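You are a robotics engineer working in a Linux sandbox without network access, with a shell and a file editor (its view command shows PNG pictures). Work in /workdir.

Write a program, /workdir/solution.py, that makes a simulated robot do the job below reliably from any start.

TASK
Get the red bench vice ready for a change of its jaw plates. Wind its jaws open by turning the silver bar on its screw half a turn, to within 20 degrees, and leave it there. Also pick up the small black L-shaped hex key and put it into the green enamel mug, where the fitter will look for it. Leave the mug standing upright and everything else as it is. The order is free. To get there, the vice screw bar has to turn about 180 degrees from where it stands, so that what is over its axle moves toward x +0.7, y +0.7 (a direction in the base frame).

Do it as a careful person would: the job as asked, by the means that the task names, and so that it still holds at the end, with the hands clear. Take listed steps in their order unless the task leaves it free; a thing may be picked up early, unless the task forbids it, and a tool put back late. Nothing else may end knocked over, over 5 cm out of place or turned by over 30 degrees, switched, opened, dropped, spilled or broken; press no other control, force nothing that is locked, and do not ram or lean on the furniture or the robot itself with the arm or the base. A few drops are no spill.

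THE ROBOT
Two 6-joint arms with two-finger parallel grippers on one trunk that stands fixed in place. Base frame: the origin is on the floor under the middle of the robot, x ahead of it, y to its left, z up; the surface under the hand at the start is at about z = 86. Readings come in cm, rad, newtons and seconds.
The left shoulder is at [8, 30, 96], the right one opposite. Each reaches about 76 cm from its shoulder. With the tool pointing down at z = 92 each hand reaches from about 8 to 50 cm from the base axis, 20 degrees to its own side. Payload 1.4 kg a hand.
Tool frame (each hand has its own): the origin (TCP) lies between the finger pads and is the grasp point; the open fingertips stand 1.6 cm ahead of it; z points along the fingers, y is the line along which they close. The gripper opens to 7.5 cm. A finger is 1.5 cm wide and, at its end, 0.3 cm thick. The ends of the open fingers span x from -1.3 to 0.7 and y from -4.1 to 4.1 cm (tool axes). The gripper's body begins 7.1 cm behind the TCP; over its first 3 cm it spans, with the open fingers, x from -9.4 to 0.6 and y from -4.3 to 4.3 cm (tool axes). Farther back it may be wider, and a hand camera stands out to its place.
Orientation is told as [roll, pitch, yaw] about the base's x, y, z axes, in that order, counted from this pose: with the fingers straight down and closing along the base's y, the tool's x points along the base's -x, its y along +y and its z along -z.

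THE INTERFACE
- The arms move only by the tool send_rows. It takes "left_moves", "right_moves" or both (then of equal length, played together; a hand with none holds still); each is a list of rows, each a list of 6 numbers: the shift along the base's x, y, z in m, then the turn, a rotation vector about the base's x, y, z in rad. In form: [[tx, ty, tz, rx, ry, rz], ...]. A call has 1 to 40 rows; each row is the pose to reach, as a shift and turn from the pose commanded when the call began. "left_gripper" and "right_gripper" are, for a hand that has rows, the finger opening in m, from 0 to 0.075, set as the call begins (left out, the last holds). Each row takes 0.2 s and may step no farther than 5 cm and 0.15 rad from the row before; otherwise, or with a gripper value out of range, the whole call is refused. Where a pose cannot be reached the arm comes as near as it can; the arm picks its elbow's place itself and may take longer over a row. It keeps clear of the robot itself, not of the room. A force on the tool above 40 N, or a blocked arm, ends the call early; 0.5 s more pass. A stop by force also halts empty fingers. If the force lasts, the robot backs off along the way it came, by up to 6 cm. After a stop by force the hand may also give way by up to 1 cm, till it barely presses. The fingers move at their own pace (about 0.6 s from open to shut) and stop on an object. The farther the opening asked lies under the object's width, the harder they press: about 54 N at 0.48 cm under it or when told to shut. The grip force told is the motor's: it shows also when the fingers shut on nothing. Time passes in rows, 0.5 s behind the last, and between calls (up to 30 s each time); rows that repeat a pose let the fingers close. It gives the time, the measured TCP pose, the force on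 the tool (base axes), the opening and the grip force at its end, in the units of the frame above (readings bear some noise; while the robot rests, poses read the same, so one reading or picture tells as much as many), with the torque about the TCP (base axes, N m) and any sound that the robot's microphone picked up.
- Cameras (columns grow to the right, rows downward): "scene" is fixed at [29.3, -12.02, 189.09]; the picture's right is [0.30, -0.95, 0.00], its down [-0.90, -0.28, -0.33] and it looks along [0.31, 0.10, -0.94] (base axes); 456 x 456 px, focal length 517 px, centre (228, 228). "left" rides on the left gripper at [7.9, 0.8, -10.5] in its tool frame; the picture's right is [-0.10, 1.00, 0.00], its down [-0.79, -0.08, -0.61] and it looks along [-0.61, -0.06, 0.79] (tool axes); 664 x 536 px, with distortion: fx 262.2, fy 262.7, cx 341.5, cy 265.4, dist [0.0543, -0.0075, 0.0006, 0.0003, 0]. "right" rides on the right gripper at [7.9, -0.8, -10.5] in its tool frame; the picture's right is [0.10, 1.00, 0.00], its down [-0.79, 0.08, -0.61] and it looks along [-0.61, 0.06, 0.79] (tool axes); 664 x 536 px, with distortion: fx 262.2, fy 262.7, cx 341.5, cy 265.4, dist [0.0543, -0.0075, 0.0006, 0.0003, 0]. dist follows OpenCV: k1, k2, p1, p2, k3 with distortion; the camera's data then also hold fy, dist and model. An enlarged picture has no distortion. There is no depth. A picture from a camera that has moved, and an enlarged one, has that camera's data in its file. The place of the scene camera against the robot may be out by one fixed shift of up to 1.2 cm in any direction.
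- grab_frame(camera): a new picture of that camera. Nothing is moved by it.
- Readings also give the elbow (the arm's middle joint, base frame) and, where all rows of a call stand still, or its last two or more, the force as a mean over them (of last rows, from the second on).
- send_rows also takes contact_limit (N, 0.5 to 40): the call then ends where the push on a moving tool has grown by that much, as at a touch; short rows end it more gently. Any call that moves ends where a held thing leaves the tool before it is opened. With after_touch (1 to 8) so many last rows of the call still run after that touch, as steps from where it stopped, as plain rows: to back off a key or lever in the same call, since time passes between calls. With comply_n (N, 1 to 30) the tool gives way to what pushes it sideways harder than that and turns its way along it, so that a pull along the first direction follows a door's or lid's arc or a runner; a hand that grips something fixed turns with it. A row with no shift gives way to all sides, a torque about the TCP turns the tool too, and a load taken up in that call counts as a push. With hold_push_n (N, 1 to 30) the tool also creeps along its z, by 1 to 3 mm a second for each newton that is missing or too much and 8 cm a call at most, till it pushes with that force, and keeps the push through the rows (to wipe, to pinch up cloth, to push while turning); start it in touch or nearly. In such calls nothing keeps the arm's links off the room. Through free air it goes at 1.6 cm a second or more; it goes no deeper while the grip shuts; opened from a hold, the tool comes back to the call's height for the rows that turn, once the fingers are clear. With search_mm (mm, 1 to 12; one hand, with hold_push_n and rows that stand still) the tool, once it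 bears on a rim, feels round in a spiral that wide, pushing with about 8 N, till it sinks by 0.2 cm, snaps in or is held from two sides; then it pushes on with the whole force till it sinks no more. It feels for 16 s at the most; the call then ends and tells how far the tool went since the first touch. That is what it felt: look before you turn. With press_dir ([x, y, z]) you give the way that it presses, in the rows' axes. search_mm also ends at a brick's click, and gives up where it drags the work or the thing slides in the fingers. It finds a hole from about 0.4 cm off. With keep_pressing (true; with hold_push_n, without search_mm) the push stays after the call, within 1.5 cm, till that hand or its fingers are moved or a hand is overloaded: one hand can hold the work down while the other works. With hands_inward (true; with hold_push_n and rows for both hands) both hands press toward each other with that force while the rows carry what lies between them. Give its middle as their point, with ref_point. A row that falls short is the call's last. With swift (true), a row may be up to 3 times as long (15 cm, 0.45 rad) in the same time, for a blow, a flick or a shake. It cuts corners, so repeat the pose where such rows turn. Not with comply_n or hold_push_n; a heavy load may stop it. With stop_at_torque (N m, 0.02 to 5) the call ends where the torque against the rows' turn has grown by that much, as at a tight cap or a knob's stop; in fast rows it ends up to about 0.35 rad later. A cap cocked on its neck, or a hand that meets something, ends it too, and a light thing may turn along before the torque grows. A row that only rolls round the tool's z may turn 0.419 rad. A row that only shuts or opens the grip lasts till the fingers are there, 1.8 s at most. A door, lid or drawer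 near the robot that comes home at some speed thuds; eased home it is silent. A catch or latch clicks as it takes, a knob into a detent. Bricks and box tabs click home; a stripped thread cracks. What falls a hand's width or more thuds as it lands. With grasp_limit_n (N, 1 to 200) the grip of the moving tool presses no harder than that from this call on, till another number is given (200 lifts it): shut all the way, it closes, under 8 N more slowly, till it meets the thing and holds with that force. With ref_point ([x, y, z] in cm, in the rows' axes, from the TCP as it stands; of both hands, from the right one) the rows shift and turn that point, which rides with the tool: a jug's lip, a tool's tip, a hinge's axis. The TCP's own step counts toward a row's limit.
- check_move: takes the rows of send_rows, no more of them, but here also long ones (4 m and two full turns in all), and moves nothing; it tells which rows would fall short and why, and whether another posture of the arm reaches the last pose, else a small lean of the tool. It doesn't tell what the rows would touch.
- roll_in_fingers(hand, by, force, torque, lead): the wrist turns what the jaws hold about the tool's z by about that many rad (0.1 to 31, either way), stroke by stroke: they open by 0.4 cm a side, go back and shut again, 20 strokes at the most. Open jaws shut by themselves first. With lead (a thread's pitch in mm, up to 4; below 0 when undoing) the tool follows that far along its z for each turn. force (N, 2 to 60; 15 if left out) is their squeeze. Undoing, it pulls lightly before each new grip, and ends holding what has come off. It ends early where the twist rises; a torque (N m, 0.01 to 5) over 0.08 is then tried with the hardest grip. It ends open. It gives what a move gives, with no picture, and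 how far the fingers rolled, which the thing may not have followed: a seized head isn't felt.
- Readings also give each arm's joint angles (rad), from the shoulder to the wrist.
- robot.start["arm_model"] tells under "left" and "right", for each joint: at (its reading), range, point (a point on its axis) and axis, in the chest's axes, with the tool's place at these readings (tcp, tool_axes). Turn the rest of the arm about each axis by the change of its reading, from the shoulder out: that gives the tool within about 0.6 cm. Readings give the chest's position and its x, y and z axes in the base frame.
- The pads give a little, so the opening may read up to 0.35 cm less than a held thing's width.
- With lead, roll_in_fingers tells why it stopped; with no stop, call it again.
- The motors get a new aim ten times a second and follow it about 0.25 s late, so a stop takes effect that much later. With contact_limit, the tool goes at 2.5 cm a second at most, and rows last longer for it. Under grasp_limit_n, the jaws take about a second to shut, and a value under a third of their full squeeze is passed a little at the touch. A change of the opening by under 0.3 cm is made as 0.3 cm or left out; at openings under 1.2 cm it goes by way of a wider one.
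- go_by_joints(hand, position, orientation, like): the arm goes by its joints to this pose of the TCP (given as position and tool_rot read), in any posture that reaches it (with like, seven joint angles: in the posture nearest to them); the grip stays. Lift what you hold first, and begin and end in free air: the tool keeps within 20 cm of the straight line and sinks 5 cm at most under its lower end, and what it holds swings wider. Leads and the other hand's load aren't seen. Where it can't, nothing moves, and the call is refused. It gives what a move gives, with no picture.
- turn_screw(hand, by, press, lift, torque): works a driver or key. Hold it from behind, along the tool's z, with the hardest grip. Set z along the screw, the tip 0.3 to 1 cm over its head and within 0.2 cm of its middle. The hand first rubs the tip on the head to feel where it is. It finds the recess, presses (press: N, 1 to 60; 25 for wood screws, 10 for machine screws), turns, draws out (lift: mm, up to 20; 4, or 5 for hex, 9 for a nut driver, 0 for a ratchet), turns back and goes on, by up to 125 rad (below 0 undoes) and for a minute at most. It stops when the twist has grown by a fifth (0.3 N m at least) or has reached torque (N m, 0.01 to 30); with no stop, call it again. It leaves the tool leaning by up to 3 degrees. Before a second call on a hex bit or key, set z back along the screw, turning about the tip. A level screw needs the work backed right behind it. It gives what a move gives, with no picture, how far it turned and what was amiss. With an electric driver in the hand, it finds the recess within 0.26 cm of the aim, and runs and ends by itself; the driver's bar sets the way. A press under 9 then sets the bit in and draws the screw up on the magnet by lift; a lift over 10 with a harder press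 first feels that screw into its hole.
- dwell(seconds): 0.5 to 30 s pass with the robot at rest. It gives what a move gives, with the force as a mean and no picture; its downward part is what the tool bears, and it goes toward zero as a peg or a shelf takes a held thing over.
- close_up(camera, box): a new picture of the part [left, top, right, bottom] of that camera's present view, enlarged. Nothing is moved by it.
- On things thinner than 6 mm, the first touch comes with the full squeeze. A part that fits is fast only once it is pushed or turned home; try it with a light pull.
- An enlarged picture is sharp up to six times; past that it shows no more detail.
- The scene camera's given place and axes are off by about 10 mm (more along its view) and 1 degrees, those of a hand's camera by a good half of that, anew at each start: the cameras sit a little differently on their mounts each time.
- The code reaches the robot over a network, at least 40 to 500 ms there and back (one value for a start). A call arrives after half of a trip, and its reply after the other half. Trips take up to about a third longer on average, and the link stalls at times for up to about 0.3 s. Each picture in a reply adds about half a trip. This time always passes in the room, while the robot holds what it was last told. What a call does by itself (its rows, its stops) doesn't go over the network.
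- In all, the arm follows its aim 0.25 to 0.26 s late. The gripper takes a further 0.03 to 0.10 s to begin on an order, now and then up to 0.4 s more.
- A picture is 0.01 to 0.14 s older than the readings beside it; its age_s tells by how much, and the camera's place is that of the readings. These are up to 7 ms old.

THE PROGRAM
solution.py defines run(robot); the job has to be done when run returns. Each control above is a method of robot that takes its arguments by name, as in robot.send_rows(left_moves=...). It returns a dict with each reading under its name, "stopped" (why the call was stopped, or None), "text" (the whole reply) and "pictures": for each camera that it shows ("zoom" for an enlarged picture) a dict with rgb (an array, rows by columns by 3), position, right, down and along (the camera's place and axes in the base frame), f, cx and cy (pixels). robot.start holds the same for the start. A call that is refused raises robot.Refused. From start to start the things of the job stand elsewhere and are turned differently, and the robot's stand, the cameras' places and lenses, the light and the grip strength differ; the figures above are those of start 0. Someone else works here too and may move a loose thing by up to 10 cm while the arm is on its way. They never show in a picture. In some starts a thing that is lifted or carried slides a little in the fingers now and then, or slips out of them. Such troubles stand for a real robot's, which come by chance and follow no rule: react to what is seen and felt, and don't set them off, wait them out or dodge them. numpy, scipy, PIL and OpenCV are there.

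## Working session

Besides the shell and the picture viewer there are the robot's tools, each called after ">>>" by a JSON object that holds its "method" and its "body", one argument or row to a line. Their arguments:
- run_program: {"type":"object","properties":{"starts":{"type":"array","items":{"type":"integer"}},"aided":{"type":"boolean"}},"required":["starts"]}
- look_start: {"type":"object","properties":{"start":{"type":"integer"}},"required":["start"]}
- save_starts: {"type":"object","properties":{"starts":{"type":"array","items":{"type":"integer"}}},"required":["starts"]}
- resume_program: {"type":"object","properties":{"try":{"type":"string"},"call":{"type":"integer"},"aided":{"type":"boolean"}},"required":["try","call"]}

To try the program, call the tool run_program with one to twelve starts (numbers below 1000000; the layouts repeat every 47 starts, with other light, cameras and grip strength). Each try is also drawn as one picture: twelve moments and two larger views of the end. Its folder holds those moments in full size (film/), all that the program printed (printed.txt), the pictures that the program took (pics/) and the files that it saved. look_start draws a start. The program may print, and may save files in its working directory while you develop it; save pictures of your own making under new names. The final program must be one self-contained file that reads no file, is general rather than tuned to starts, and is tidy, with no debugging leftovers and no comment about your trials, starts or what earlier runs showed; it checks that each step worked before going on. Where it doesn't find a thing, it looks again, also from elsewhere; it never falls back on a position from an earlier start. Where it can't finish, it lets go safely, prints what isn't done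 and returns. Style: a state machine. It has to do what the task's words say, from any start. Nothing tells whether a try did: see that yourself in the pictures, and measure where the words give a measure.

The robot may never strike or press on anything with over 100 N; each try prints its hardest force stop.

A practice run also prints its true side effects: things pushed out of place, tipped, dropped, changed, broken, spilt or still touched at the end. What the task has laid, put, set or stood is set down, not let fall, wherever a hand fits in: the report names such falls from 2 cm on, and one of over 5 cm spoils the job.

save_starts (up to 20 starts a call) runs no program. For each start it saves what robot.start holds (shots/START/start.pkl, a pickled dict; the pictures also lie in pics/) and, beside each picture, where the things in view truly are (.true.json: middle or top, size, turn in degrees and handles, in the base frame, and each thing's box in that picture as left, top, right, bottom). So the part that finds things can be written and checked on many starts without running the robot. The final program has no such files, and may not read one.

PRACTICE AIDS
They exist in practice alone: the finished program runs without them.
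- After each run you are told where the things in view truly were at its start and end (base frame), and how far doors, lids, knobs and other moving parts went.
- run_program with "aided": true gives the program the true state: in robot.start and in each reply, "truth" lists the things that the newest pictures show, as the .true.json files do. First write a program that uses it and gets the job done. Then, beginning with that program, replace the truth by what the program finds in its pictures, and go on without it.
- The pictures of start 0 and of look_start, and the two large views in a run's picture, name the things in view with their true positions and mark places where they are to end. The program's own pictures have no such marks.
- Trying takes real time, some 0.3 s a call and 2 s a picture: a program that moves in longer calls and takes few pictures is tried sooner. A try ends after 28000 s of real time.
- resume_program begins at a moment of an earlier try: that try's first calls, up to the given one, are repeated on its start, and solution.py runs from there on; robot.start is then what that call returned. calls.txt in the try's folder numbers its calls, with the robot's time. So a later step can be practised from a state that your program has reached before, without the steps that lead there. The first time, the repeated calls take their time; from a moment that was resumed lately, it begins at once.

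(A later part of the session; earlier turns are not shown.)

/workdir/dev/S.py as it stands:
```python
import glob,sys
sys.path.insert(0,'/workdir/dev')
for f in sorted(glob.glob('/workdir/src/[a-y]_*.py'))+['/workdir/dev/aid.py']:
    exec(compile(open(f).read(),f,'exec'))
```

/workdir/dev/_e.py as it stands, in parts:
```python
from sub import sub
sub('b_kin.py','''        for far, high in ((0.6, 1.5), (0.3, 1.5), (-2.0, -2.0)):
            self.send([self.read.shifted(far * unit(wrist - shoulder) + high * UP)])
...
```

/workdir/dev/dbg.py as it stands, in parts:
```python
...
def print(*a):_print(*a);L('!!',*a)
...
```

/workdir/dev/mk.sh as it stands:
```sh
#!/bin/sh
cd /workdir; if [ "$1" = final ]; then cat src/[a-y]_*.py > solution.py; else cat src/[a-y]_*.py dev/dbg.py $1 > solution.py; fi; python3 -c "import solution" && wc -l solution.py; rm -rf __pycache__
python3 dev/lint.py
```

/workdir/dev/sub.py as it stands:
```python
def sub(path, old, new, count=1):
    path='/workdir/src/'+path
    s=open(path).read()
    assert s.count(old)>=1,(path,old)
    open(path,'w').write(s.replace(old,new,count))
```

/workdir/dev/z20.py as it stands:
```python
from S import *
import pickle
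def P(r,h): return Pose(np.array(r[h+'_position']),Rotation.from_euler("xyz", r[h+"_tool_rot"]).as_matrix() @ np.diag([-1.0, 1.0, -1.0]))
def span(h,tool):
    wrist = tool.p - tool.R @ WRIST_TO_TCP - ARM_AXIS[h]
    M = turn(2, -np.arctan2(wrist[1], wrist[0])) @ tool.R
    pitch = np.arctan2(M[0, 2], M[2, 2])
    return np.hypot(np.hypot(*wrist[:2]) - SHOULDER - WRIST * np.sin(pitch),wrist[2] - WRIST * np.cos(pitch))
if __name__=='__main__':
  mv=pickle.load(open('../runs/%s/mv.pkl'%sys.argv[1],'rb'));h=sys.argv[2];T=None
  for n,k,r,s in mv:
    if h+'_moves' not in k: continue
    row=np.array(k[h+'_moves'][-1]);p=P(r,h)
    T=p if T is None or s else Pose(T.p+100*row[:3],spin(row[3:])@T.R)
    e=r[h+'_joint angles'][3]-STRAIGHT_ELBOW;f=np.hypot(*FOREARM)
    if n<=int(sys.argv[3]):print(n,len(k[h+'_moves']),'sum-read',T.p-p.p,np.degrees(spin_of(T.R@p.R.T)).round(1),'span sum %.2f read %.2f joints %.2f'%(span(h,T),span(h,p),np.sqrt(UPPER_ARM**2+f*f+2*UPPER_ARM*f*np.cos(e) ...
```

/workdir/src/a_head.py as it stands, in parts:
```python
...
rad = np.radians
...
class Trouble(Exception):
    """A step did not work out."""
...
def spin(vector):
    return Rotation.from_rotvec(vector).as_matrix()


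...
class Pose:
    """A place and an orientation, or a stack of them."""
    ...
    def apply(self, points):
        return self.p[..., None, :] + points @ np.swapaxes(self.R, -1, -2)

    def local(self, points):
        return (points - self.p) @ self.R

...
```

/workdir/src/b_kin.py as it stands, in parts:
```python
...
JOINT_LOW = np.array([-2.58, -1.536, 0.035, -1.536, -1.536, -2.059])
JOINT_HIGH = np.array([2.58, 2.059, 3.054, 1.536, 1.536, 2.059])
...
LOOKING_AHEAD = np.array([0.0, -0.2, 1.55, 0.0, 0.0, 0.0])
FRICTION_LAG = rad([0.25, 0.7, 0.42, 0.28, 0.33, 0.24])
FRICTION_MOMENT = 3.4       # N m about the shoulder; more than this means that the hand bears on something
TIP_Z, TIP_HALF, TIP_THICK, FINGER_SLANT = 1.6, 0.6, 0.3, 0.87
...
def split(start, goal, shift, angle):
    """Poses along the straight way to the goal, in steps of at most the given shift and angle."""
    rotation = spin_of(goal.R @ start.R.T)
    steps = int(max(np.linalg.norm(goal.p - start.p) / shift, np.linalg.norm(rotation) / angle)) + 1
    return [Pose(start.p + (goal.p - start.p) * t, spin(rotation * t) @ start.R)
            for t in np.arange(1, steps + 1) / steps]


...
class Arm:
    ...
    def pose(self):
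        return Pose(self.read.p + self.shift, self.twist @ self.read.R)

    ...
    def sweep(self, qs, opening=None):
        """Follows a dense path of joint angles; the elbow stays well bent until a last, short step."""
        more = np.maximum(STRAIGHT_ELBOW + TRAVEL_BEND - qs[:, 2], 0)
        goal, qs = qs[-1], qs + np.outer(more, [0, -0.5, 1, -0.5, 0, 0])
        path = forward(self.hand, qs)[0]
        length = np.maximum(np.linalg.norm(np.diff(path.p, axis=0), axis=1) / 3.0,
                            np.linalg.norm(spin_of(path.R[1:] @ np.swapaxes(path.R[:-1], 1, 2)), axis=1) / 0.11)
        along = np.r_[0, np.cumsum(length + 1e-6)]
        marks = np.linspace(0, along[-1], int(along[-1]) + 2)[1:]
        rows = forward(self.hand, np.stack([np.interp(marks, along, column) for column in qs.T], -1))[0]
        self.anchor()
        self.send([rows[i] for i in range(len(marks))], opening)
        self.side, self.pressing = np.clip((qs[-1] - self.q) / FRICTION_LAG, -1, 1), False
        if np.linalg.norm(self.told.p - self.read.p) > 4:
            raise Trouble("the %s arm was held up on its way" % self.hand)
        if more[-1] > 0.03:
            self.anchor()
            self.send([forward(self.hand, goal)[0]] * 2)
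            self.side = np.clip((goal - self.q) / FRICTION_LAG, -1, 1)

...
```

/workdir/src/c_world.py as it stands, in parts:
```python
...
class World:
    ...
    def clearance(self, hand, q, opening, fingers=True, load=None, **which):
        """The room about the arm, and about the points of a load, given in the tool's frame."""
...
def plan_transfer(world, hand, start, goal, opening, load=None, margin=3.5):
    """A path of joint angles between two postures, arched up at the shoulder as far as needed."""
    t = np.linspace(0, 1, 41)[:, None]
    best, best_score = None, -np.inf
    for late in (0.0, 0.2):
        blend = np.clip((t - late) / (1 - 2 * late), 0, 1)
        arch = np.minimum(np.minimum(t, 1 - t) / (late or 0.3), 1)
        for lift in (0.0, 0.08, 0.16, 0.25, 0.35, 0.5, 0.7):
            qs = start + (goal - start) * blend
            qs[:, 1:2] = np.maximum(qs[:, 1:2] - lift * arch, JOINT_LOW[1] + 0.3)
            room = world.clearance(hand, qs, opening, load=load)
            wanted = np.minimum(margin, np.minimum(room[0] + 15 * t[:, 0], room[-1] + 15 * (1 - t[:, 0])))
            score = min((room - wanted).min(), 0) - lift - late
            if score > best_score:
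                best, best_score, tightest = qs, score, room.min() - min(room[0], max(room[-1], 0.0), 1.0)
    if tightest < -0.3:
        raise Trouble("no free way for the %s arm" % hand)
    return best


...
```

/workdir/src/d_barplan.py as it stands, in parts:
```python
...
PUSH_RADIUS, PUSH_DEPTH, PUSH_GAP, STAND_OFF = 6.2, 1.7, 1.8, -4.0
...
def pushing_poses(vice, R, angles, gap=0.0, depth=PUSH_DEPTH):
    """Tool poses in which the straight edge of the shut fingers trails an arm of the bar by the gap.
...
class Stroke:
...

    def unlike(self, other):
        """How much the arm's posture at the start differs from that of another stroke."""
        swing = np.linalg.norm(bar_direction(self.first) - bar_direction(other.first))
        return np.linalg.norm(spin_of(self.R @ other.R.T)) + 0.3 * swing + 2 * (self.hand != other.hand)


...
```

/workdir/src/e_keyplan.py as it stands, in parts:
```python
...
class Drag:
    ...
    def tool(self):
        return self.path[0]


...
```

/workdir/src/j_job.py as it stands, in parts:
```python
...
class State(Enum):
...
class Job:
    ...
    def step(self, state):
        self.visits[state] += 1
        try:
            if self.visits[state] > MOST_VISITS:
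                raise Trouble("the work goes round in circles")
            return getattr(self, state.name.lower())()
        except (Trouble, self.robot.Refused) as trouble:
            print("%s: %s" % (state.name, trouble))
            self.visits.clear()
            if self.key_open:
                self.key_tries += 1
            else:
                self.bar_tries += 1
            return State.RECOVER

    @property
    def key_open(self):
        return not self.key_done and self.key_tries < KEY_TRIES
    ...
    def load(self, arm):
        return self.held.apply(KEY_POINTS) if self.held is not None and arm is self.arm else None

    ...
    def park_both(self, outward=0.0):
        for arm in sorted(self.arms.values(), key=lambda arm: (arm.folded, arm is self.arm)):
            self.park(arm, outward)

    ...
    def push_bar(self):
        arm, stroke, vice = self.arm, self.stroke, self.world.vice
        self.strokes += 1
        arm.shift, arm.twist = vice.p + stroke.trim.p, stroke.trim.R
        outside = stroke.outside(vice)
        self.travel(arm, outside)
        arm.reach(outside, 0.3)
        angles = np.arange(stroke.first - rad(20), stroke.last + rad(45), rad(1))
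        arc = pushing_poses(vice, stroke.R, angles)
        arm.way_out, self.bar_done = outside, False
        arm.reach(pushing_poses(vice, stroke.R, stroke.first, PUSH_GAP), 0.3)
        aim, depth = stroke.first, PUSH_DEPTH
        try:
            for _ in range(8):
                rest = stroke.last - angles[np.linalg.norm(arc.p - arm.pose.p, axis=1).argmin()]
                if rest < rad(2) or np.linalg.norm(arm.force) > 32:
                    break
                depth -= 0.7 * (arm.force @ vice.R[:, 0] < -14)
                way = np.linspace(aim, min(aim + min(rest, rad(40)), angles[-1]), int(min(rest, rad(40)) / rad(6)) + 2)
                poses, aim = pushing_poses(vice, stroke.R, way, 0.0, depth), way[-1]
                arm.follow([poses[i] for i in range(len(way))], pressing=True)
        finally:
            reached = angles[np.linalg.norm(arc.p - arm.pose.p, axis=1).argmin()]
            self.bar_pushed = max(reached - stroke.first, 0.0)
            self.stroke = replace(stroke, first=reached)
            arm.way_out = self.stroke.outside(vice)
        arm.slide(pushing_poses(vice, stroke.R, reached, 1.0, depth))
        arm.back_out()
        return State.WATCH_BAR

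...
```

```bash
cd /workdir/dev && cat > z25.py <<'E'
from S import *
from z20 import P
import re
for t in sys.argv[1:]:
    r='../runs/%s/'%t;mv=pickle.load(open(r+'mv.pkl','rb'));log=open(r+'log.txt').read()
    print(t)
    for m in list(re.finditer(r'PUSH_BAR t\d+ call (\d+)\n   arm (.) shift \[(.*?)\] twist \[(.*?)\].*?\nWATCH_BAR t\d+ call (\d+)\n(?:.*\n)*?   bar.*got (\S+)',log))[1:]:
        a,b=int(m[1]),int(m[5]);h='left' if m[2]=='l' else 'right';w=load(r+'world%03d.pkl'%b)
        sh=np.array(m[3].split(),float);tw=spin(rad(np.array(m[4].split(),float)))
        for n,k,rep,s in mv:
            if a<n<=b:
                p=P(rep,h);p=Pose(p.p+sh,tw@p.R);e=w.vice.local(p.apply(np.array([[TIP_HALF,0,TIP_Z]]))[0])
                print('  ',n,h[0],len(k[h+'_moves']),'depth %.1f r %.1f ang %.0f'%(e[0],np.hypot(e[1],e[2]),np.degrees(np.arctan2(e[2],-e[1]))%360),'F',(np.array(rep[h+'_force'])@w.vice.R).round(0))
        print('   got',m[6],'z',p.R[:,2]@w.vice.R,'x',p.R[:,0]@w.vice.R,sh)
E
python3 z25.py 047_start150 047_start161 047_start157
```

```text
047_start150
   88 r 2 depth -4.1 r 7.2 ang 64 F [ 3.  5. -1.]
   89 r 2 depth -4.0 r 7.2 ang 64 F [-4. -7.  0.]
   90 r 2 depth -4.1 r 8.1 ang 68 F [ 1.  2. -3.]
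   91 r 2 depth -3.9 r 7.9 ang 67 F [2. 3. 0.]
   92 r 6 depth 1.8 r 6.3 ang 50 F [-3. -6.  1.]
   93 r 9 depth 1.5 r 5.6 ang 106 F [-2. -6.  0.]
   94 r 9 depth 1.6 r 5.6 ang 145 F [-2. -4.  0.]
   95 r 5 depth 1.7 r 5.6 ang 159 F [1. 0. 3.]
   96 r 2 depth 1.7 r 6.1 ang 147 F [ 1.  1. -1.]
   97 r 6 depth -4.2 r 8.0 ang 137 F [ 4.  4. -1.]
   got 160.2 z [ 0.92 -0.17 -0.35] x [-0.1   0.78 -0.62] [-0.37  0.72 -0.18]
   101 r 8 depth -3.6 r 8.7 ang 135 F [2. 2. 0.]
   102 r 2 depth -4.1 r 8.0 ang 134 F [1. 1. 0.]
   103 r 6 depth 1.9 r 6.4 ang 143 F [-2. -5. -1.]
   104 r 2 depth 1.6 r 6.1 ang 140 F [2. 3. 2.]
   105 r 9 depth 1.8 r 6.0 ang 195 F [-1.  0.  4.]
   106 r 2 depth 1.8 r 6.5 ang 188 F [-1. -3. -2.]
   107 r 6 depth -4.2 r 7.8 ang 164 F [3. 5. 0.]
   got 199.8 z [ 0.92 -0.16 -0.35] x [-0.1   0.77 -0.63] [-0.7   0.62 -0.18]
047_start161
   87 r 8 depth -3.7 r 7.8 ang 66 F [ 5. 11. -1.]
   88 r 2 depth -4.1 r 7.5 ang 63 F [ 7. 12. -0.]
   89 r 6 depth 1.8 r 6.4 ang 45 F [-2. -6. -0.]
   90 r 2 depth 1.6 r 6.4 ang 46 F [-0. -1. -2.]
   91 r 9 depth 1.6 r 6.0 ang 100 F [-1. -6. -0.]
   92 r 9 depth 1.6 r 5.8 ang 139 F [ 1. -2.  0.]
   93 r 6 depth 1.6 r 5.7 ang 158 F [-0. -1.  3.]
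   94 r 2 depth 1.7 r 6.1 ang 147 F [ 0. -0. -3.]
   95 r 6 depth -4.1 r 8.2 ang 132 F [ 4.  3. -0.]
   got 166.9 z [ 0.92 -0.17 -0.35] x [-0.08  0.79 -0.6 ] [-0.48  0.58  0.52]
   99 r 8 depth -4.0 r 8.5 ang 132 F [-0.  2.  2.]
   100 r 2 depth -4.0 r 8.2 ang 134 F [0. 1. 2.]
   101 r 6 depth 1.9 r 6.2 ang 140 F [-3. -5. -1.]
   102 r 8 depth 1.6 r 5.6 ang 183 F [-1.  0.  4.]
   103 r 2 depth 1.5 r 6.0 ang 173 F [ 1. -2. -3.]
   104 r 6 depth -4.0 r 8.1 ang 155 F [4. 3. 1.]
   got 194.2 z [ 0.92 -0.17 -0.35] x [-0.08  0.8  -0.59] [0.95 0.56 0.52]
047_start157
   94 r 26 depth -4.2 r 5.5 ang 224 F [ -1. -13.   3.]
   95 r 2 depth -3.9 r 5.9 ang 230 F [-0. -5.  1.]
   96 r 2 depth -4.0 r 5.6 ang 218 F [ 0.  1. -1.]
   97 r 2 depth -3.9 r 5.6 ang 227 F [-0.  1. -0.]
   98 r 5 depth 1.7 r 7.6 ang 238 F [-2. -8.  2.]
   99 r 2 depth 1.8 r 7.6 ang 237 F [ 3.  6. -3.]
   100 r 2 depth 1.6 r 7.2 ang 237 F [ 1.  8. -3.]
   101 r 9 depth 1.6 r 6.6 ang 281 F [ 1.  6. -3.]
   102 r 9 depth 1.4 r 6.3 ang 315 F [ 1.  6. -4.]
   103 r 5 depth 1.3 r 6.2 ang 325 F [-0.  4. -4.]
   104 r 2 depth 1.6 r 6.0 ang 321 F [-1. -4.  1.]
   105 r 5 depth -3.7 r 6.2 ang 324 F [ 1.  2. -1.]
   got 156.4 z [ 0.94 -0.01 -0.34] x [ 0.2  -0.8   0.56] [-0.54  0.03 -0.73]
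   109 r 16 depth -3.9 r 5.5 ang 329 F [-1.  2.  1.]
   110 r 2 depth -4.1 r 6.2 ang 323 F [-1. -6.  3.]
   111 r 2 depth -3.9 r 5.7 ang 325 F [ 1.  3. -2.]
   112 r 5 depth 1.7 r 7.2 ang 315 F [-2. -3.  2.]
   113 r 2 depth 1.7 r 7.2 ang 311 F [-1. -4.  2.]
   114 r 9 depth 1.4 r 6.5 ang 347 F [-1. -2. -6.]
   115 r 2 depth 1.6 r 6.7 ang 336 F [-2. -2.  2.]
   116 r 5 depth -3.9 r 6.5 ang 351 F [ 2.  3. -2.]
   got 180.1 z [ 0.94 -0.   -0.34] x [ 0.2  -0.8   0.56] [-0.03 -0.2  -0.73]
```

```bash
cd /workdir/dev && python3 - <<'E'
from sub import sub
sub('j_job.py','''        angles = np.arange(stroke.first - rad(20), stroke.last + rad(45), rad(1))
        arc = pushing_poses(vice, stroke.R, angles)
''','')
sub('j_job.py','''        aim, depth = stroke.first, PUSH_DEPTH
''','''        aim, depth = stroke.angle_of(vice, arm.pose), PUSH_DEPTH
''')
sub('j_job.py','''                rest = stroke.last - angles[np.linalg.norm(arc.p - arm.pose.p, axis=1).argmin()]
''','''                rest = min(stroke.last - stroke.angle_of(vice, arm.pose), stroke.last + rad(45) - aim, rad(40))
''')
sub('j_job.py','''                way = np.linspace(aim, min(aim + min(rest, rad(40)), angles[-1]), int(min(rest, rad(40)) / rad(6)) + 2)
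''','''                way = np.linspace(aim, aim + rest, int(rest / rad(6)) + 2)
''')
sub('j_job.py','''            reached = angles[np.linalg.norm(arc.p - arm.pose.p, axis=1).argmin()]
''','''            reached = stroke.angle_of(vice, arm.pose)
''')
sub('d_barplan.py','''    def unlike(self, other):''','''    def angle_of(self, vice, tool):
        """The angle that the stroke has got to, with the tool at this pose."""
        angles = np.arange(self.first - rad(20), self.last + rad(45), rad(1))
        return angles[np.linalg.norm(pushing_poses(vice, self.R, angles).p - tool.p, axis=1).argmin()]

    def unlike(self, other):''')
sub('j_job.py','''            return State.RECOVER
        return State.WATCH_BAR
''','''            return State.RECOVER
        self.park_both()
        return State.WATCH_BAR
''')
sub('c_world.py','''    """A path of joint angles between two postures, arched up at the shoulder as far as needed."""
    t = np.linspace(0, 1, 41)[:, None]
    best, best_score = None, -np.inf
    for late in (0.0, 0.2):
        blend = np.clip((t - late) / (1 - 2 * late), 0, 1)
        arch = np.minimum(np.minimum(t, 1 - t) / (late or 0.3), 1)
        for lift in (0.0, 0.08, 0.16, 0.25, 0.35, 0.5, 0.7):
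            qs = start + (goal - start) * blend
            qs[:, 1:2] = np.maximum(qs[:, 1:2] - lift * arch, JOINT_LOW[1] + 0.3)
            room = world.clearance(hand, qs, opening, load=load)
            wanted = np.minimum(margin, np.minimum(room[0] + 15 * t[:, 0], room[-1] + 15 * (1 - t[:, 0])))
            score = min((room - wanted).min(), 0) - lift - late
            if score > best_score:
                best, best_score, tightest = qs, score, room.min() - min(room[0], max(room[-1], 0.0), 1.0)
    if tightest < -0.3:
        raise Trouble("no free way for the %s arm" % hand)
    return best
''','''    """A path of joint angles between two postures, arched up at the shoulder and drawn in as far as needed."""
    t = np.linspace(0, 1, 41)
    best, least = None, np.inf
    for detour in sorted(product((0.0, 0.08, 0.16, 0.25, 0.35, 0.5, 0.7), (0.0, 0.3, 0.6), (0.0, 0.2)), key=sum):
        if sum(detour) >= least:
            break
        lift, fold, wait = detour
        blend = np.clip((t - wait) / (1 - 2 * wait), 0, 1)
        arch = np.minimum(np.minimum(t, 1 - t) / (wait or 0.3), 1)
        qs = start + np.outer(blend, goal - start) + np.outer(arch, lift * RAISING + fold * FOLDING)
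        if ((qs < np.min([JOINT_LOW, start, goal], 0) - 1e-6) | (qs > np.max([JOINT_HIGH, start, goal], 0) + 1e-6)).any():
            continue
        room = world.clearance(hand, qs, opening, load=load)
        wanted = np.minimum(margin, np.minimum(room[0] + 15 * t, room[-1] + 15 * (1 - t)))
        cost = max((wanted - room).max(), 0) + sum(detour)
        if cost < least and room.min() > min(room[0], max(room[-1], 0.0), 1.0) - 0.3:
            best, least = qs, cost
    if best is None:
        raise Trouble("no free way for the %s arm" % hand)
    return best
''')
sub('b_kin.py','''FRICTION_LAG =''','''RAISING = np.array([0.0, -1.0, 0.0, 0.0, 0.0, 0.0])      # how the joints move to lift the arm
FOLDING = np.array([0.0, -0.5, 1.0, -0.5, 0.0, 0.0])     # and to draw the hand in toward the shoulder
FRICTION_LAG =''')
sub('b_kin.py','np.outer(more, [0, -0.5, 1, -0.5, 0, 0])','np.outer(more, FOLDING)')
E
cd .. && dev/mk.sh
```

```text
2156 solution.py
long lines 29
```

>>> {"method": "run_program", "body": {
  "starts": [149,150,154]
}}

```text
start 149: the program ran to its end; ended at 219 s after 139 calls; force stops 0; side effects: none; picture: runs/048_start149/film.png
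truly, at the start (base frame, cm): vice screw bar middle [47.4, -19.1, 90.6], turned to 0.0 degrees (shut 0.0, open 200.0); hex key middle [49.6, -50.9, 87.0], turned -51.0 degrees; mug top [59.1, -43.8, 86.4], turned -71.0 degrees; vice jaw middle [52.6, -24.4, 93.0], slid to 0.0 (shut 0.0, open 8.0); hardness sample middle [49.5, -50.9, 86.7], turned -45.0 degrees; enamel mug middle [59.6, -45.3, 90.0], turned -71.0 degrees; drills drawer middle [50.7, -50.7, 73.1], slid to 0.0 (shut 0.0, open 41.6); shop rag middle [40.6, -64.7, 86.3], its own corners [[30.8, -66.7, 86.1], [31.3, -67.1, 86.3], [31.4, -66.9, 86.4], [31.4, -66.3, 86.6]], 27% lying open
truly, at the end (base frame, cm): vice screw bar middle [47.2, -18.9, 90.6], turned to 177.9 degrees (shut 0.0, open 200.0); hex key middle [61.3, -44.7, 90.8], turned 108.0 degrees; mug top [59.1, -43.8, 86.4], turned -71.0 degrees; vice jaw middle [52.4, -24.2, 93.0], slid to 0.3 (shut 0.0, open 8.0); hardness sample middle [49.5, -50.9, 86.7], turned -45.0 degrees; enamel mug middle [59.6, -45.3, 90.0], turned -71.0 degrees; shop rag middle [40.6, -64.7, 86.3], its own corners [[30.8, -66.7, 86.1], [31.3, -67.1, 86.3], [31.4, -66.9, 86.4], [31.4, -66.3, 86.6]], 27% lying open; drills drawer middle [50.7, -50.7, 73.1], slid to 0.0 (shut 0.0, open 41.6)
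truly, parts that move: vice screw bar turns from 0 (shut) to 200 (open) degrees: 0 at the start, 0 to 177.9 on the way, 177.9 at the end; vice jaw slides from 0 (shut) to 80 (open) mm: 0 at the start, 0 to 3 on the way, 3 at the end; drills drawer slides from 0 (shut) to 416 (open) mm: 0 at the start, 0 to 0 on the way, 0 at the end
GRASP_KEY: the key is not where it was seen before
Done: the key is in the mug and the bar has turned 180 degrees.

start 150: the program ran to its end; ended at 174 s after 109 calls; force stops 0; side effects: none; picture: runs/048_start150/film.png
truly, at the start (base frame, cm): vice screw bar middle [50.0, -13.0, 90.6], turned to 0.0 degrees (shut 0.0, open 200.0); hex key middle [70.9, 12.8, 87.0], turned 84.0 degrees; mug top [55.5, 21.4, 86.4], turned 106.0 degrees; hardened punch middle [50.0, 38.8, 88.5], turned 90.0 degrees; enamel mug middle [55.1, 22.8, 90.0], turned 106.0 degrees; vice jaw middle [50.0, -5.5, 93.0], slid to 0.0 (shut 0.0, open 8.0); hardness sample middle [71.0, 12.8, 86.7], turned 90.0 degrees; drills drawer middle [70.0, 11.8, 73.1], slid to 0.0 (shut 0.0, open 41.6)
truly, at the end (base frame, cm): vice screw bar middle [50.0, -13.3, 90.6], turned to 183.6 degrees (shut 0.0, open 200.0); hex key middle [55.5, 21.0, 90.0], turned 138.0 degrees; mug top [55.5, 21.4, 86.4], turned 106.0 degrees; hardened punch middle [50.0, 38.8, 88.5], turned 90.0 degrees; enamel mug middle [55.1, 22.9, 90.0], turned 106.0 degrees; vice jaw middle [50.0, -5.8, 93.0], slid to 0.31 (shut 0.0, open 8.0)
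truly, parts that move: vice screw bar turns from 0 (shut) to 200 (open) degrees: 0 at the start, 0 to 183.6 on the way, 183.6 at the end; vice jaw slides from 0 (shut) to 80 (open) mm: 0 at the start, 0 to 3.1 on the way, 3.1 at the end; drills drawer slides from 0 (shut) to 416 (open) mm: 0 at the start, 0 to 0 on the way, 0 at the end
Done: the key is in the mug and the bar has turned 184 degrees.

start 154: the program ran to its end; ended at 258 s after 138 calls; force stops 0; side effects: none; picture: runs/048_start154/film.png
truly, at the start (base frame, cm): vice screw bar middle [68.6, 9.2, 90.6], turned to 0.0 degrees (shut 0.0, open 200.0); hex key middle [68.3, -15.2, 87.0], turned -51.0 degrees; shop rag middle [61.9, -36.4, 86.3], its own corners [[52.0, -38.5, 86.1], [52.5, -38.9, 86.3], [52.6, -38.6, 86.4], [52.6, -38.0, 86.6]], 27% lying open; hardness sample middle [68.2, -15.2, 86.7], turned -45.0 degrees; enamel mug middle [75.2, -28.4, 90.0], turned 127.0 degrees; drills drawer middle [72.0, -22.5, 73.1], slid to 0.0 (shut 0.0, open 41.6); vice jaw middle [73.9, 3.9, 93.0], slid to 0.0 (shut 0.0, open 8.0); clamps drawer middle [26.0, -68.4, 73.1], slid to 0.0 (shut 0.0, open 41.6)
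truly, at the end (base frame, cm): vice screw bar middle [68.4, 9.4, 90.6], turned to 179.9 degrees (shut 0.0, open 200.0); hex key middle [77.5, -29.3, 90.5], turned 174.0 degrees; swarf-coated parallel middle [27.2, -52.7, 87.2], turned -139.0 degrees; swarf-coated parallel middle [32.2, -57.6, 87.2], turned -131.0 degrees; shop rag middle [61.9, -36.4, 86.3], its own corners [[52.0, -38.5, 86.1], [52.5, -38.9, 86.3], [52.6, -38.6, 86.4], [52.6, -38.0, 86.6]], 27% lying open
truly, parts that move: vice screw bar turns from 0 (shut) to 200 (open) degrees: 0 at the start, 0 to 179.9 on the way, 179.9 at the end; drills drawer slides from 0 (shut) to 416 (open) mm: 0 at the start, 0 to 0 on the way, 0 at the end; vice jaw slides from 0 (shut) to 80 (open) mm: 0 at the start, 0 to 3 on the way, 3 at the end; clamps drawer slides from 0 (shut) to 416 (open) mm: 0 at the start, 0 to 0 on the way, 0 at the end
APPROACH_KEY: the key is not where it was seen before
Done: the key is in the mug and the bar has turned 182 degrees.
```

>>> {"method": "run_program", "body": {
  "starts": [162,163,164,165,166,168,169,170,171,172,173,174]
}}

```text
start 162: the program ran to its end; ended at 237 s after 129 calls; force stops 0; side effects: none; picture: runs/049_start162/film.png
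truly, at the start (base frame, cm): vice screw bar middle [68.6, 9.2, 90.6], turned to 0.0 degrees (shut 0.0, open 200.0); hex key middle [63.1, -14.9, 87.0], turned -51.0 degrees; mug top [81.3, -22.1, 86.4], turned 173.0 degrees; shop rag middle [61.9, -36.4, 86.3], its own corners [[52.0, -38.5, 86.1], [52.5, -38.9, 86.3], [52.6, -38.6, 86.4], [52.6, -38.0, 86.6]], 27% lying open; hardness sample middle [63.1, -15.0, 86.7], turned -45.0 degrees; drills drawer middle [72.0, -22.5, 73.1], slid to 0.0 (shut 0.0, open 41.6); enamel mug middle [79.8, -21.9, 90.0], turned 173.0 degrees; vice jaw middle [73.9, 3.9, 93.0], slid to 0.0 (shut 0.0, open 8.0); clamps drawer middle [26.0, -68.4, 73.1], slid to 0.0 (shut 0.0, open 41.6)
truly, at the end (base frame, cm): vice screw bar middle [68.4, 9.4, 90.6], turned to 174.5 degrees (shut 0.0, open 200.0); hex key middle [81.5, -22.1, 89.9], turned 68.0 degrees; mug top [81.3, -22.1, 86.4], turned 173.0 degrees; swarf-coated parallel middle [27.2, -52.7, 87.2], turned -139.0 degrees; swarf-coated parallel middle [32.2, -57.6, 87.2], turned -131.0 degrees; shop rag middle [61.9, -36.4, 86.3], its own corners [[52.0, -38.5, 86.1], [52.5, -38.9, 86.3], [52.6, -38.6, 86.4], [52.6, -38.0, 86.6]], 27% lying open; hardness sample middle [63.3, -15.0, 86.7], turned -42.0 degrees
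truly, parts that move: vice screw bar turns from 0 (shut) to 200 (open) degrees: 0 at the start, 0 to 174.5 on the way, 174.5 at the end; drills drawer slides from 0 (shut) to 416 (open) mm: 0 at the start, 0 to 0 on the way, 0 at the end; vice jaw slides from 0 (shut) to 80 (open) mm: 0 at the start, 0 to 2.9 on the way, 2.9 at the end; clamps drawer slides from 0 (shut) to 416 (open) mm: 0 at the start, 0 to 0 on the way, 0 at the end
Done: the key is in the mug and the bar has turned 180 degrees.

start 163: the program ran to its end; ended at 241 s after 117 calls; force stops 0; side effects: none; picture: runs/049_start163/film.png
truly, at the start (base frame, cm): vice screw bar middle [61.5, 2.1, 90.6], turned to 0.0 degrees (shut 0.0, open 200.0); hex key middle [56.8, -22.8, 87.0], turned -51.0 degrees; mug top [80.5, -34.5, 86.4], turned 54.0 degrees; hardness sample middle [56.8, -22.8, 86.7], turned -45.0 degrees; shop rag middle [54.8, -43.5, 86.3], its own corners [[44.9, -45.5, 86.1], [45.4, -45.9, 86.3], [45.6, -45.7, 86.4], [45.5, -45.1, 86.6]], 27% lying open; drills drawer middle [64.9, -29.5, 73.1], slid to 0.0 (shut 0.0, open 41.6); swarf-coated parallel middle [20.2, -59.8, 87.2], turned -139.0 degrees; swarf-coated parallel middle [25.1, -64.7, 87.2], turned -131.0 degrees; vice jaw middle [66.8, -3.2, 93.0], slid to 0.0 (shut 0.0, open 8.0); enamel mug middle [81.4, -33.3, 90.0], turned 54.0 degrees
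truly, at the end (base frame, cm): vice screw bar middle [61.3, 2.3, 90.6], turned to 181.6 degrees (shut 0.0, open 200.0); hex key middle [79.2, -35.6, 90.8], turned 91.0 degrees; mug top [80.4, -34.5, 86.4], turned 54.0 degrees; swarf-coated parallel middle [20.2, -59.8, 87.2], turned -139.0 degrees; hardness sample middle [56.8, -22.8, 86.7], turned -45.0 degrees; shop rag middle [54.8, -43.5, 86.3], its own corners [[44.9, -45.5, 86.1], [45.4, -45.9, 86.3], [45.6, -45.7, 86.4], [45.5, -45.1, 86.6]], 27% lying open; swarf-coated parallel middle [25.1, -64.7, 87.2], turned -131.0 degrees
truly, parts that move: vice screw bar turns from 0 (shut) to 200 (open) degrees: 0 at the start, 0 to 181.6 on the way, 181.6 at the end; drills drawer slides from 0 (shut) to 416 (open) mm: 0 at the start, 0 to 0 on the way, 0 at the end; vice jaw slides from 0 (shut) to 80 (open) mm: 0 at the start, 0 to 3 on the way, 3 at the end
Done: the key is in the mug and the bar has turned 183 degrees.

start 164: the program ran to its end; ended at 290 s after 136 calls; force stops 0; side effects: none; picture: runs/049_start164/film.png
truly, at the start (base frame, cm): vice screw bar middle [47.0, 15.0, 90.6], turned to 0.0 degrees (shut 0.0, open 200.0); hex key middle [57.1, -5.9, 87.0], turned -6.0 degrees; mug top [74.1, 4.8, 86.4], turned -153.0 degrees; vice jaw middle [54.5, 15.0, 93.0], slid to 0.0 (shut 0.0, open 8.0); hardness sample middle [57.1, -6.0, 86.7], turned 0.0 degrees; swarf-coated parallel middle [61.5, -58.0, 87.2], turned -94.0 degrees; shop rag middle [74.5, -22.0, 86.3], its own corners [[69.0, -30.4, 86.1], [69.6, -30.4, 86.3], [69.6, -30.1, 86.4], [69.1, -29.7, 86.6]], 27% lying open; swarf-coated parallel middle [68.5, -58.0, 87.2], turned -86.0 degrees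; enamel mug middle [72.8, 4.1, 90.0], turned -153.0 degrees; drills drawer middle [71.8, -5.0, 73.1], slid to 0.0 (shut 0.0, open 41.6)
truly, at the end (base frame, cm): vice screw bar middle [46.7, 15.0, 90.6], turned to 181.6 degrees (shut 0.0, open 200.0); hex key middle [75.1, 5.6, 91.1], turned -152.0 degrees; mug top [74.1, 4.9, 86.4], turned -153.0 degrees; vice jaw middle [54.2, 15.0, 93.0], slid to 0.3 (shut 0.0, open 8.0); hardness sample middle [57.1, -6.0, 86.7], turned 0.0 degrees
truly, parts that move: vice screw bar turns from 0 (shut) to 200 (open) degrees: 0 at the start, 0 to 181.6 on the way, 181.6 at the end; vice jaw slides from 0 (shut) to 80 (open) mm: 0 at the start, 0 to 3 on the way, 3 at the end; drills drawer slides from 0 (shut) to 416 (open) mm: 0 at the start, 0 to 0 on the way, 0 at the end
GRASP_KEY: the key is not where it was seen before
Done: the key is in the mug and the bar has turned 182 degrees.

start 165: the program ran to its end; ended at 491 s after 196 calls; force stops 0; side effects: hex key on the floor; picture: runs/049_start165/film.png
truly, at the start (base frame, cm): vice screw bar middle [42.0, 20.0, 90.6], turned to 0.0 degrees (shut 0.0, open 200.0); hex key middle [53.2, -0.9, 87.0], turned -6.0 degrees; mug top [67.2, 13.3, 86.4], turned -102.0 degrees; vice jaw middle [49.5, 20.0, 93.0], slid to 0.0 (shut 0.0, open 8.0); swarf-coated parallel middle [56.5, -53.0, 87.2], turned -94.0 degrees; hardness sample middle [53.2, -1.0, 86.7], turned 0.0 degrees; shop rag middle [69.5, -17.0, 86.3], its own corners [[64.0, -25.4, 86.1], [64.6, -25.4, 86.3], [64.6, -25.1, 86.4], [64.1, -24.7, 86.6]], 27% lying open; swarf-coated parallel middle [63.5, -53.0, 87.2], turned -86.0 degrees; enamel mug middle [66.9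, 11.8, 90.0], turned -102.0 degrees; drills drawer middle [66.8, 0.0, 73.1], slid to 0.0 (shut 0.0, open 41.6)
truly, at the end (base frame, cm): vice screw bar middle [41.7, 20.0, 90.6], turned to 179.9 degrees (shut 0.0, open 200.0); hex key middle [56.2, -3.2, 0.2], turned 114.0 degrees; mug top [67.2, 13.3, 86.4], turned -102.0 degrees; vice jaw middle [49.2, 20.0, 93.0], slid to 0.3 (shut 0.0, open 8.0); swarf-coated parallel middle [56.5, -53.0, 87.2], turned -94.0 degrees; hardness sample middle [53.2, -1.0, 86.7], turned 0.0 degrees
truly, parts that move: vice screw bar turns from 0 (shut) to 200 (open) degrees: 0 at the start, 0 to 179.9 on the way, 179.9 at the end; vice jaw slides from 0 (shut) to 80 (open) mm: 0 at the start, 0 to 3 on the way, 3 at the end; drills drawer slides from 0 (shut) to 416 (open) mm: 0 at the start, 0 to 0 on the way, 0 at the end
GRASP_KEY: the left arm was stopped: stopped in row 4 (left hand): the held thing left the tool; the commanded pose is now the measured one
RECOVER: the key is not in the fingers
SURVEY: the vice, the mug or the key is nowhere to be seen
APPROACH_KEY: the key is out of reach
Not done: the hex key is not in the mug.

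start 166: the program ran to its end; ended at 203 s after 111 calls; force stops 0; side effects: none; picture: runs/049_start166/film.png
truly, at the start (base frame, cm): vice screw bar middle [40.3, -19.1, 90.6], turned to 0.0 degrees (shut 0.0, open 200.0); hex key middle [42.9, -51.3, 87.0], turned -51.0 degrees; mug top [61.7, -49.1, 86.4], turned 173.0 degrees; hardness sample middle [42.9, -51.3, 86.7], turned -45.0 degrees; vice jaw middle [45.6, -24.4, 93.0], slid to 0.0 (shut 0.0, open 8.0); drills drawer middle [43.7, -50.7, 73.1], slid to 0.0 (shut 0.0, open 41.6); enamel mug middle [60.2, -48.9, 90.0], turned 173.0 degrees; shop rag middle [33.6, -64.7, 86.3], its own corners [[23.7, -66.7, 86.1], [24.2, -67.1, 86.3], [24.4, -66.9, 86.4], [24.3, -66.3, 86.6]], 27% lying open; hardened punch middle [76.1, -54.9, 88.5], turned -45.0 degrees
truly, at the end (base frame, cm): vice screw bar middle [40.1, -18.9, 90.6], turned to 183.2 degrees (shut 0.0, open 200.0); hex key middle [60.1, -50.1, 91.1], turned -9.0 degrees; mug top [61.6, -49.1, 86.4], turned 173.0 degrees; vice jaw middle [45.4, -24.1, 93.0], slid to 0.31 (shut 0.0, open 8.0); hardness sample middle [42.9, -51.3, 86.7], turned -45.0 degrees; shop rag middle [33.6, -64.7, 86.3], its own corners [[23.7, -66.7, 86.1], [24.2, -67.1, 86.3], [24.4, -66.9, 86.4], [24.3, -66.3, 86.6]], 27% lying open; drills drawer middle [43.7, -50.7, 73.1], slid to 0.0 (shut 0.0, open 41.6); enamel mug middle [60.2, -48.9, 90.0], turned 173.0 degrees
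truly, parts that move: vice screw bar turns from 0 (shut) to 200 (open) degrees: 0 at the start, 0 to 183.2 on the way, 183.2 at the end; vice jaw slides from 0 (shut) to 80 (open) mm: 0 at the start, 0 to 3.1 on the way, 3.1 at the end; drills drawer slides from 0 (shut) to 416 (open) mm: 0 at the start, 0 to 0 on the way, 0 at the end
Done: the key is in the mug and the bar has turned 182 degrees.

start 168: the program ran to its end; ended at 236 s after 115 calls; force stops 0; side effects: none; picture: runs/049_start168/film.png
truly, at the start (base frame, cm): vice screw bar middle [42.0, 20.0, 90.6], turned to 0.0 degrees (shut 0.0, open 200.0); hex key middle [54.6, -0.9, 87.0], turned -6.0 degrees; mug top [80.1, 8.5, 86.4], turned 92.0 degrees; vice jaw middle [49.5, 20.0, 93.0], slid to 0.0 (shut 0.0, open 8.0); swarf-coated parallel middle [56.5, -53.0, 87.2], turned -94.0 degrees; shop rag middle [69.5, -17.0, 86.3], its own corners [[64.0, -25.4, 86.1], [64.6, -25.4, 86.3], [64.6, -25.1, 86.4], [64.1, -24.7, 86.6]], 27% lying open; hardness sample middle [54.6, -1.0, 86.7], turned 0.0 degrees; swarf-coated parallel middle [63.5, -53.0, 87.2], turned -86.0 degrees; drills drawer middle [66.8, 0.0, 73.1], slid to 0.0 (shut 0.0, open 41.6)
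truly, at the end (base frame, cm): vice screw bar middle [41.7, 20.0, 90.6], turned to 181.5 degrees (shut 0.0, open 200.0); hex key middle [81.3, 8.3, 90.3], turned 113.0 degrees; mug top [80.1, 8.5, 86.4], turned 92.0 degrees; vice jaw middle [49.2, 20.0, 93.0], slid to 0.3 (shut 0.0, open 8.0); swarf-coated parallel middle [56.5, -53.0, 87.2], turned -94.0 degrees; hardness sample middle [54.6, -1.0, 86.7], turned 0.0 degrees
truly, parts that move: vice screw bar turns from 0 (shut) to 200 (open) degrees: 0 at the start, 0 to 181.5 on the way, 181.5 at the end; vice jaw slides from 0 (shut) to 80 (open) mm: 0 at the start, 0 to 3 on the way, 3 at the end; drills drawer slides from 0 (shut) to 416 (open) mm: 0 at the start, 0 to 0 on the way, 0 at the end
Done: the key is in the mug and the bar has turned 180 degrees.

start 169: the program ran to its end; ended at 297 s after 116 calls; force stops 0; side effects: none; picture: runs/049_start169/film.png
truly, at the start (base frame, cm): vice screw bar middle [42.0, 10.0, 90.6], turned to 0.0 degrees (shut 0.0, open 200.0); hex key middle [50.7, -10.9, 87.0], turned -6.0 degrees; mug top [74.3, -5.9, 86.4], turned 149.0 degrees; hardness sample middle [50.7, -11.0, 86.7], turned 0.0 degrees; vice jaw middle [49.5, 10.0, 93.0], slid to 0.0 (shut 0.0, open 8.0); shop rag middle [69.5, -27.0, 86.3], its own corners [[64.0, -35.4, 86.1], [64.6, -35.4, 86.3], [64.6, -35.1, 86.4], [64.1, -34.7, 86.6]], 27% lying open; drills drawer middle [66.8, -10.0, 73.1], slid to 0.0 (shut 0.0, open 41.6); swarf-coated parallel middle [56.5, -63.0, 87.2], turned -94.0 degrees; swarf-coated parallel middle [63.5, -63.0, 87.2], turned -86.0 degrees; hardened punch middle [76.7, 10.0, 88.5], turned 0.0 degrees; enamel mug middle [73.0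, -5.1, 90.0], turned 149.0 degrees
truly, at the end (base frame, cm): vice screw bar middle [41.7, 10.0, 90.6], turned to 177.4 degrees (shut 0.0, open 200.0); hex key middle [73.4, -4.8, 91.1], turned 12.0 degrees; mug top [74.3, -5.9, 86.4], turned 149.0 degrees; vice jaw middle [49.2, 10.0, 93.0], slid to 0.3 (shut 0.0, open 8.0); hardness sample middle [50.7, -11.0, 86.7], turned 0.0 degrees
truly, parts that move: vice screw bar turns from 0 (shut) to 200 (open) degrees: 0 at the start, 0 to 177.4 on the way, 177.4 at the end; vice jaw slides from 0 (shut) to 80 (open) mm: 0 at the start, 0 to 3 on the way, 3 at the end; drills drawer slides from 0 (shut) to 416 (open) mm: 0 at the start, 0 to 0 on the way, 0 at the end
Done: the key is in the mug and the bar has turned 177 degrees.

start 170: the program ran to its end; ended at 272 s after 162 calls; force stops 0; side effects: none; picture: runs/049_start170/film.png
truly, at the start (base frame, cm): vice screw bar middle [50.0, -13.0, 90.6], turned to 0.0 degrees (shut 0.0, open 200.0); hex key middle [62.7, 4.0, 87.0], turned 84.0 degrees; mug top [47.9, 13.4, 86.4], turned -128.0 degrees; hardened punch middle [41.8, 30.0, 88.5], turned 90.0 degrees; enamel mug middle [47.0, 12.2, 90.0], turned -128.0 degrees; vice jaw middle [50.0, -5.5, 93.0], slid to 0.0 (shut 0.0, open 8.0); hardness sample middle [62.8, 4.0, 86.7], turned 90.0 degrees; drills drawer middle [70.0, 11.8, 73.1], slid to 0.0 (shut 0.0, open 41.6)
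truly, at the end (base frame, cm): vice screw bar middle [50.0, -13.3, 90.6], turned to 177.6 degrees (shut 0.0, open 200.0); hex key middle [47.3, 10.7, 90.1], turned -93.0 degrees; mug top [47.9, 13.4, 86.4], turned -128.0 degrees; hardened punch middle [41.8, 30.0, 88.5], turned 90.0 degrees; enamel mug middle [47.0, 12.2, 90.0], turned -128.0 degrees; vice jaw middle [50.0, -5.8, 93.0], slid to 0.3 (shut 0.0, open 8.0)
truly, parts that move: vice screw bar turns from 0 (shut) to 200 (open) degrees: 0 at the start, 0 to 177.6 on the way, 177.6 at the end; vice jaw slides from 0 (shut) to 80 (open) mm: 0 at the start, 0 to 3 on the way, 3 at the end; drills drawer slides from 0 (shut) to 416 (open) mm: 0 at the start, 0 to 0 on the way, 0 at the end
GRASP_KEY: the key is not where it was seen before
Done: the key is in the mug and the bar has turned 182 degrees.

start 171: the program ran to its end; ended at 173 s after 114 calls; force stops 0; side effects: none; picture: runs/049_start171/film.png
truly, at the start (base frame, cm): vice screw bar middle [50.0, -13.0, 90.6], turned to 0.0 degrees (shut 0.0, open 200.0); hex key middle [65.3, 4.0, 87.0], turned 84.0 degrees; mug top [62.7, 27.9, 86.4], turned 162.0 degrees; hardened punch middle [44.4, 30.0, 88.5], turned 90.0 degrees; enamel mug middle [61.3, 28.4, 90.0], turned 162.0 degrees; vice jaw middle [50.0, -5.5, 93.0], slid to 0.0 (shut 0.0, open 8.0); hardness sample middle [65.4, 4.0, 86.7], turned 90.0 degrees; drills drawer middle [70.0, 11.8, 73.1], slid to 0.0 (shut 0.0, open 41.6)
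truly, at the end (base frame, cm): vice screw bar middle [50.0, -13.3, 90.6], turned to 183.3 degrees (shut 0.0, open 200.0); hex key middle [64.7, 25.5, 90.0], turned -59.0 degrees; mug top [62.8, 27.9, 86.4], turned 162.0 degrees; hardened punch middle [44.4, 30.0, 88.5], turned 90.0 degrees; vice jaw middle [50.0, -5.8, 93.0], slid to 0.31 (shut 0.0, open 8.0); enamel mug middle [61.4, 28.3, 90.0], turned 162.0 degrees
truly, parts that move: vice screw bar turns from 0 (shut) to 200 (open) degrees: 0 at the start, 0 to 183.3 on the way, 183.3 at the end; vice jaw slides from 0 (shut) to 80 (open) mm: 0 at the start, 0 to 3.1 on the way, 3.1 at the end; drills drawer slides from 0 (shut) to 416 (open) mm: 0 at the start, 0 to 0 on the way, 0 at the end
Done: the key is in the mug and the bar has turned 178 degrees.

start 172: the program ran to its end; ended at 235 s after 112 calls; force stops 0; side effects: none; picture: runs/049_start172/film.png
truly, at the start (base frame, cm): vice screw bar middle [42.0, 10.0, 90.6], turned to 0.0 degrees (shut 0.0, open 200.0); hex key middle [59.0, -3.4, 87.0], turned -6.0 degrees; mug top [74.2, -6.4, 86.4], turned -6.0 degrees; vice jaw middle [49.5, 10.0, 93.0], slid to 0.0 (shut 0.0, open 8.0); shop rag middle [69.5, -27.0, 86.3], its own corners [[64.0, -35.4, 86.1], [64.6, -35.4, 86.3], [64.6, -35.1, 86.4], [64.1, -34.7, 86.6]], 27% lying open; hardness sample middle [59.0, -3.5, 86.7], turned 0.0 degrees; swarf-coated parallel middle [56.5, -63.0, 87.2], turned -94.0 degrees; drills drawer middle [66.8, -10.0, 73.1], slid to 0.0 (shut 0.0, open 41.6); swarf-coated parallel middle [63.5, -63.0, 87.2], turned -86.0 degrees; enamel mug middle [75.7, -6.6, 90.0], turned -6.0 degrees
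truly, at the end (base frame, cm): vice screw bar middle [41.7, 10.0, 90.6], turned to 177.1 degrees (shut 0.0, open 200.0); hex key middle [74.4, -7.1, 90.3], turned 109.0 degrees; mug top [74.2, -6.4, 86.4], turned -6.0 degrees; vice jaw middle [49.2, 10.0, 93.0], slid to 0.3 (shut 0.0, open 8.0)
truly, parts that move: vice screw bar turns from 0 (shut) to 200 (open) degrees: 0 at the start, 0 to 177.1 on the way, 177.1 at the end; vice jaw slides from 0 (shut) to 80 (open) mm: 0 at the start, 0 to 3 on the way, 3 at the end; drills drawer slides from 0 (shut) to 416 (open) mm: 0 at the start, 0 to 0 on the way, 0 at the end
Done: the key is in the mug and the bar has turned 178 degrees.

start 173: the program ran to its end; ended at 262 s after 115 calls; force stops 0; side effects: none; picture: runs/049_start173/film.png
truly, at the start (base frame, cm): vice screw bar middle [47.0, 10.0, 90.6], turned to 0.0 degrees (shut 0.0, open 200.0); hex key middle [58.3, -10.9, 87.0], turned -6.0 degrees; mug top [73.6, 1.3, 86.4], turned -141.0 degrees; vice jaw middle [54.5, 10.0, 93.0], slid to 0.0 (shut 0.0, open 8.0); hardness sample middle [58.3, -11.0, 86.7], turned 0.0 degrees; shop rag middle [74.5, -27.0, 86.3], its own corners [[69.0, -35.4, 86.1], [69.6, -35.4, 86.3], [69.6, -35.1, 86.4], [69.1, -34.7, 86.6]], 27% lying open; drills drawer middle [71.8, -10.0, 73.1], slid to 0.0 (shut 0.0, open 41.6); swarf-coated parallel middle [68.5, -63.0, 87.2], turned -86.0 degrees; enamel mug middle [72.4, 0.4, 90.0], turned -141.0 degrees
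truly, at the end (base frame, cm): vice screw bar middle [46.7, 10.0, 90.6], turned to 183.8 degrees (shut 0.0, open 200.0); hex key middle [72.6, 1.6, 91.1], turned 28.0 degrees; mug top [73.6, 1.3, 86.4], turned -141.0 degrees; vice jaw middle [54.2, 10.0, 93.0], slid to 0.31 (shut 0.0, open 8.0); hardness sample middle [58.3, -11.0, 86.7], turned 0.0 degrees
truly, parts that move: vice screw bar turns from 0 (shut) to 200 (open) degrees: 0 at the start, 0 to 183.8 on the way, 183.8 at the end; vice jaw slides from 0 (shut) to 80 (open) mm: 0 at the start, 0 to 3.1 on the way, 3.1 at the end; drills drawer slides from 0 (shut) to 416 (open) mm: 0 at the start, 0 to 0 on the way, 0 at the end
Done: the key is in the mug and the bar has turned 183 degrees.

start 174: the program ran to its end; ended at 329 s after 147 calls; force stops 0; side effects: none; picture: runs/049_start174/film.png
truly, at the start (base frame, cm): vice screw bar middle [42.0, 10.0, 90.6], turned to 0.0 degrees (shut 0.0, open 200.0); hex key middle [59.0, -6.9, 87.0], turned -6.0 degrees; mug top [73.9, 2.6, 86.4], turned 92.0 degrees; vice jaw middle [49.5, 10.0, 93.0], slid to 0.0 (shut 0.0, open 8.0); shop rag middle [69.5, -27.0, 86.3], its own corners [[64.0, -35.4, 86.1], [64.6, -35.4, 86.3], [64.6, -35.1, 86.4], [64.1, -34.7, 86.6]], 27% lying open; hardness sample middle [59.0, -7.0, 86.7], turned 0.0 degrees; swarf-coated parallel middle [56.5, -63.0, 87.2], turned -94.0 degrees; drills drawer middle [66.8, -10.0, 73.1], slid to 0.0 (shut 0.0, open 41.6); swarf-coated parallel middle [63.5, -63.0, 87.2], turned -86.0 degrees; enamel mug middle [73.9, 4.1, 90.0], turned 92.0 degrees
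truly, at the end (base frame, cm): vice screw bar middle [41.7, 10.0, 90.6], turned to 182.6 degrees (shut 0.0, open 200.0); hex key middle [73.3, 1.9, 90.4], turned 59.0 degrees; mug top [73.9, 2.6, 86.4], turned 92.0 degrees; vice jaw middle [49.2, 10.0, 93.0], slid to 0.3 (shut 0.0, open 8.0); hardness sample middle [59.0, -7.0, 86.7], turned 0.0 degrees
truly, parts that move: vice screw bar turns from 0 (shut) to 200 (open) degrees: 0 at the start, 0 to 182.6 on the way, 182.6 at the end; vice jaw slides from 0 (shut) to 80 (open) mm: 0 at the start, 0 to 3 on the way, 3 at the end; drills drawer slides from 0 (shut) to 416 (open) mm: 0 at the start, 0 to 0 on the way, 0 at the end
GRASP_KEY: the key is not where it was seen before
Done: the key is in the mug and the bar has turned 183 degrees.
```

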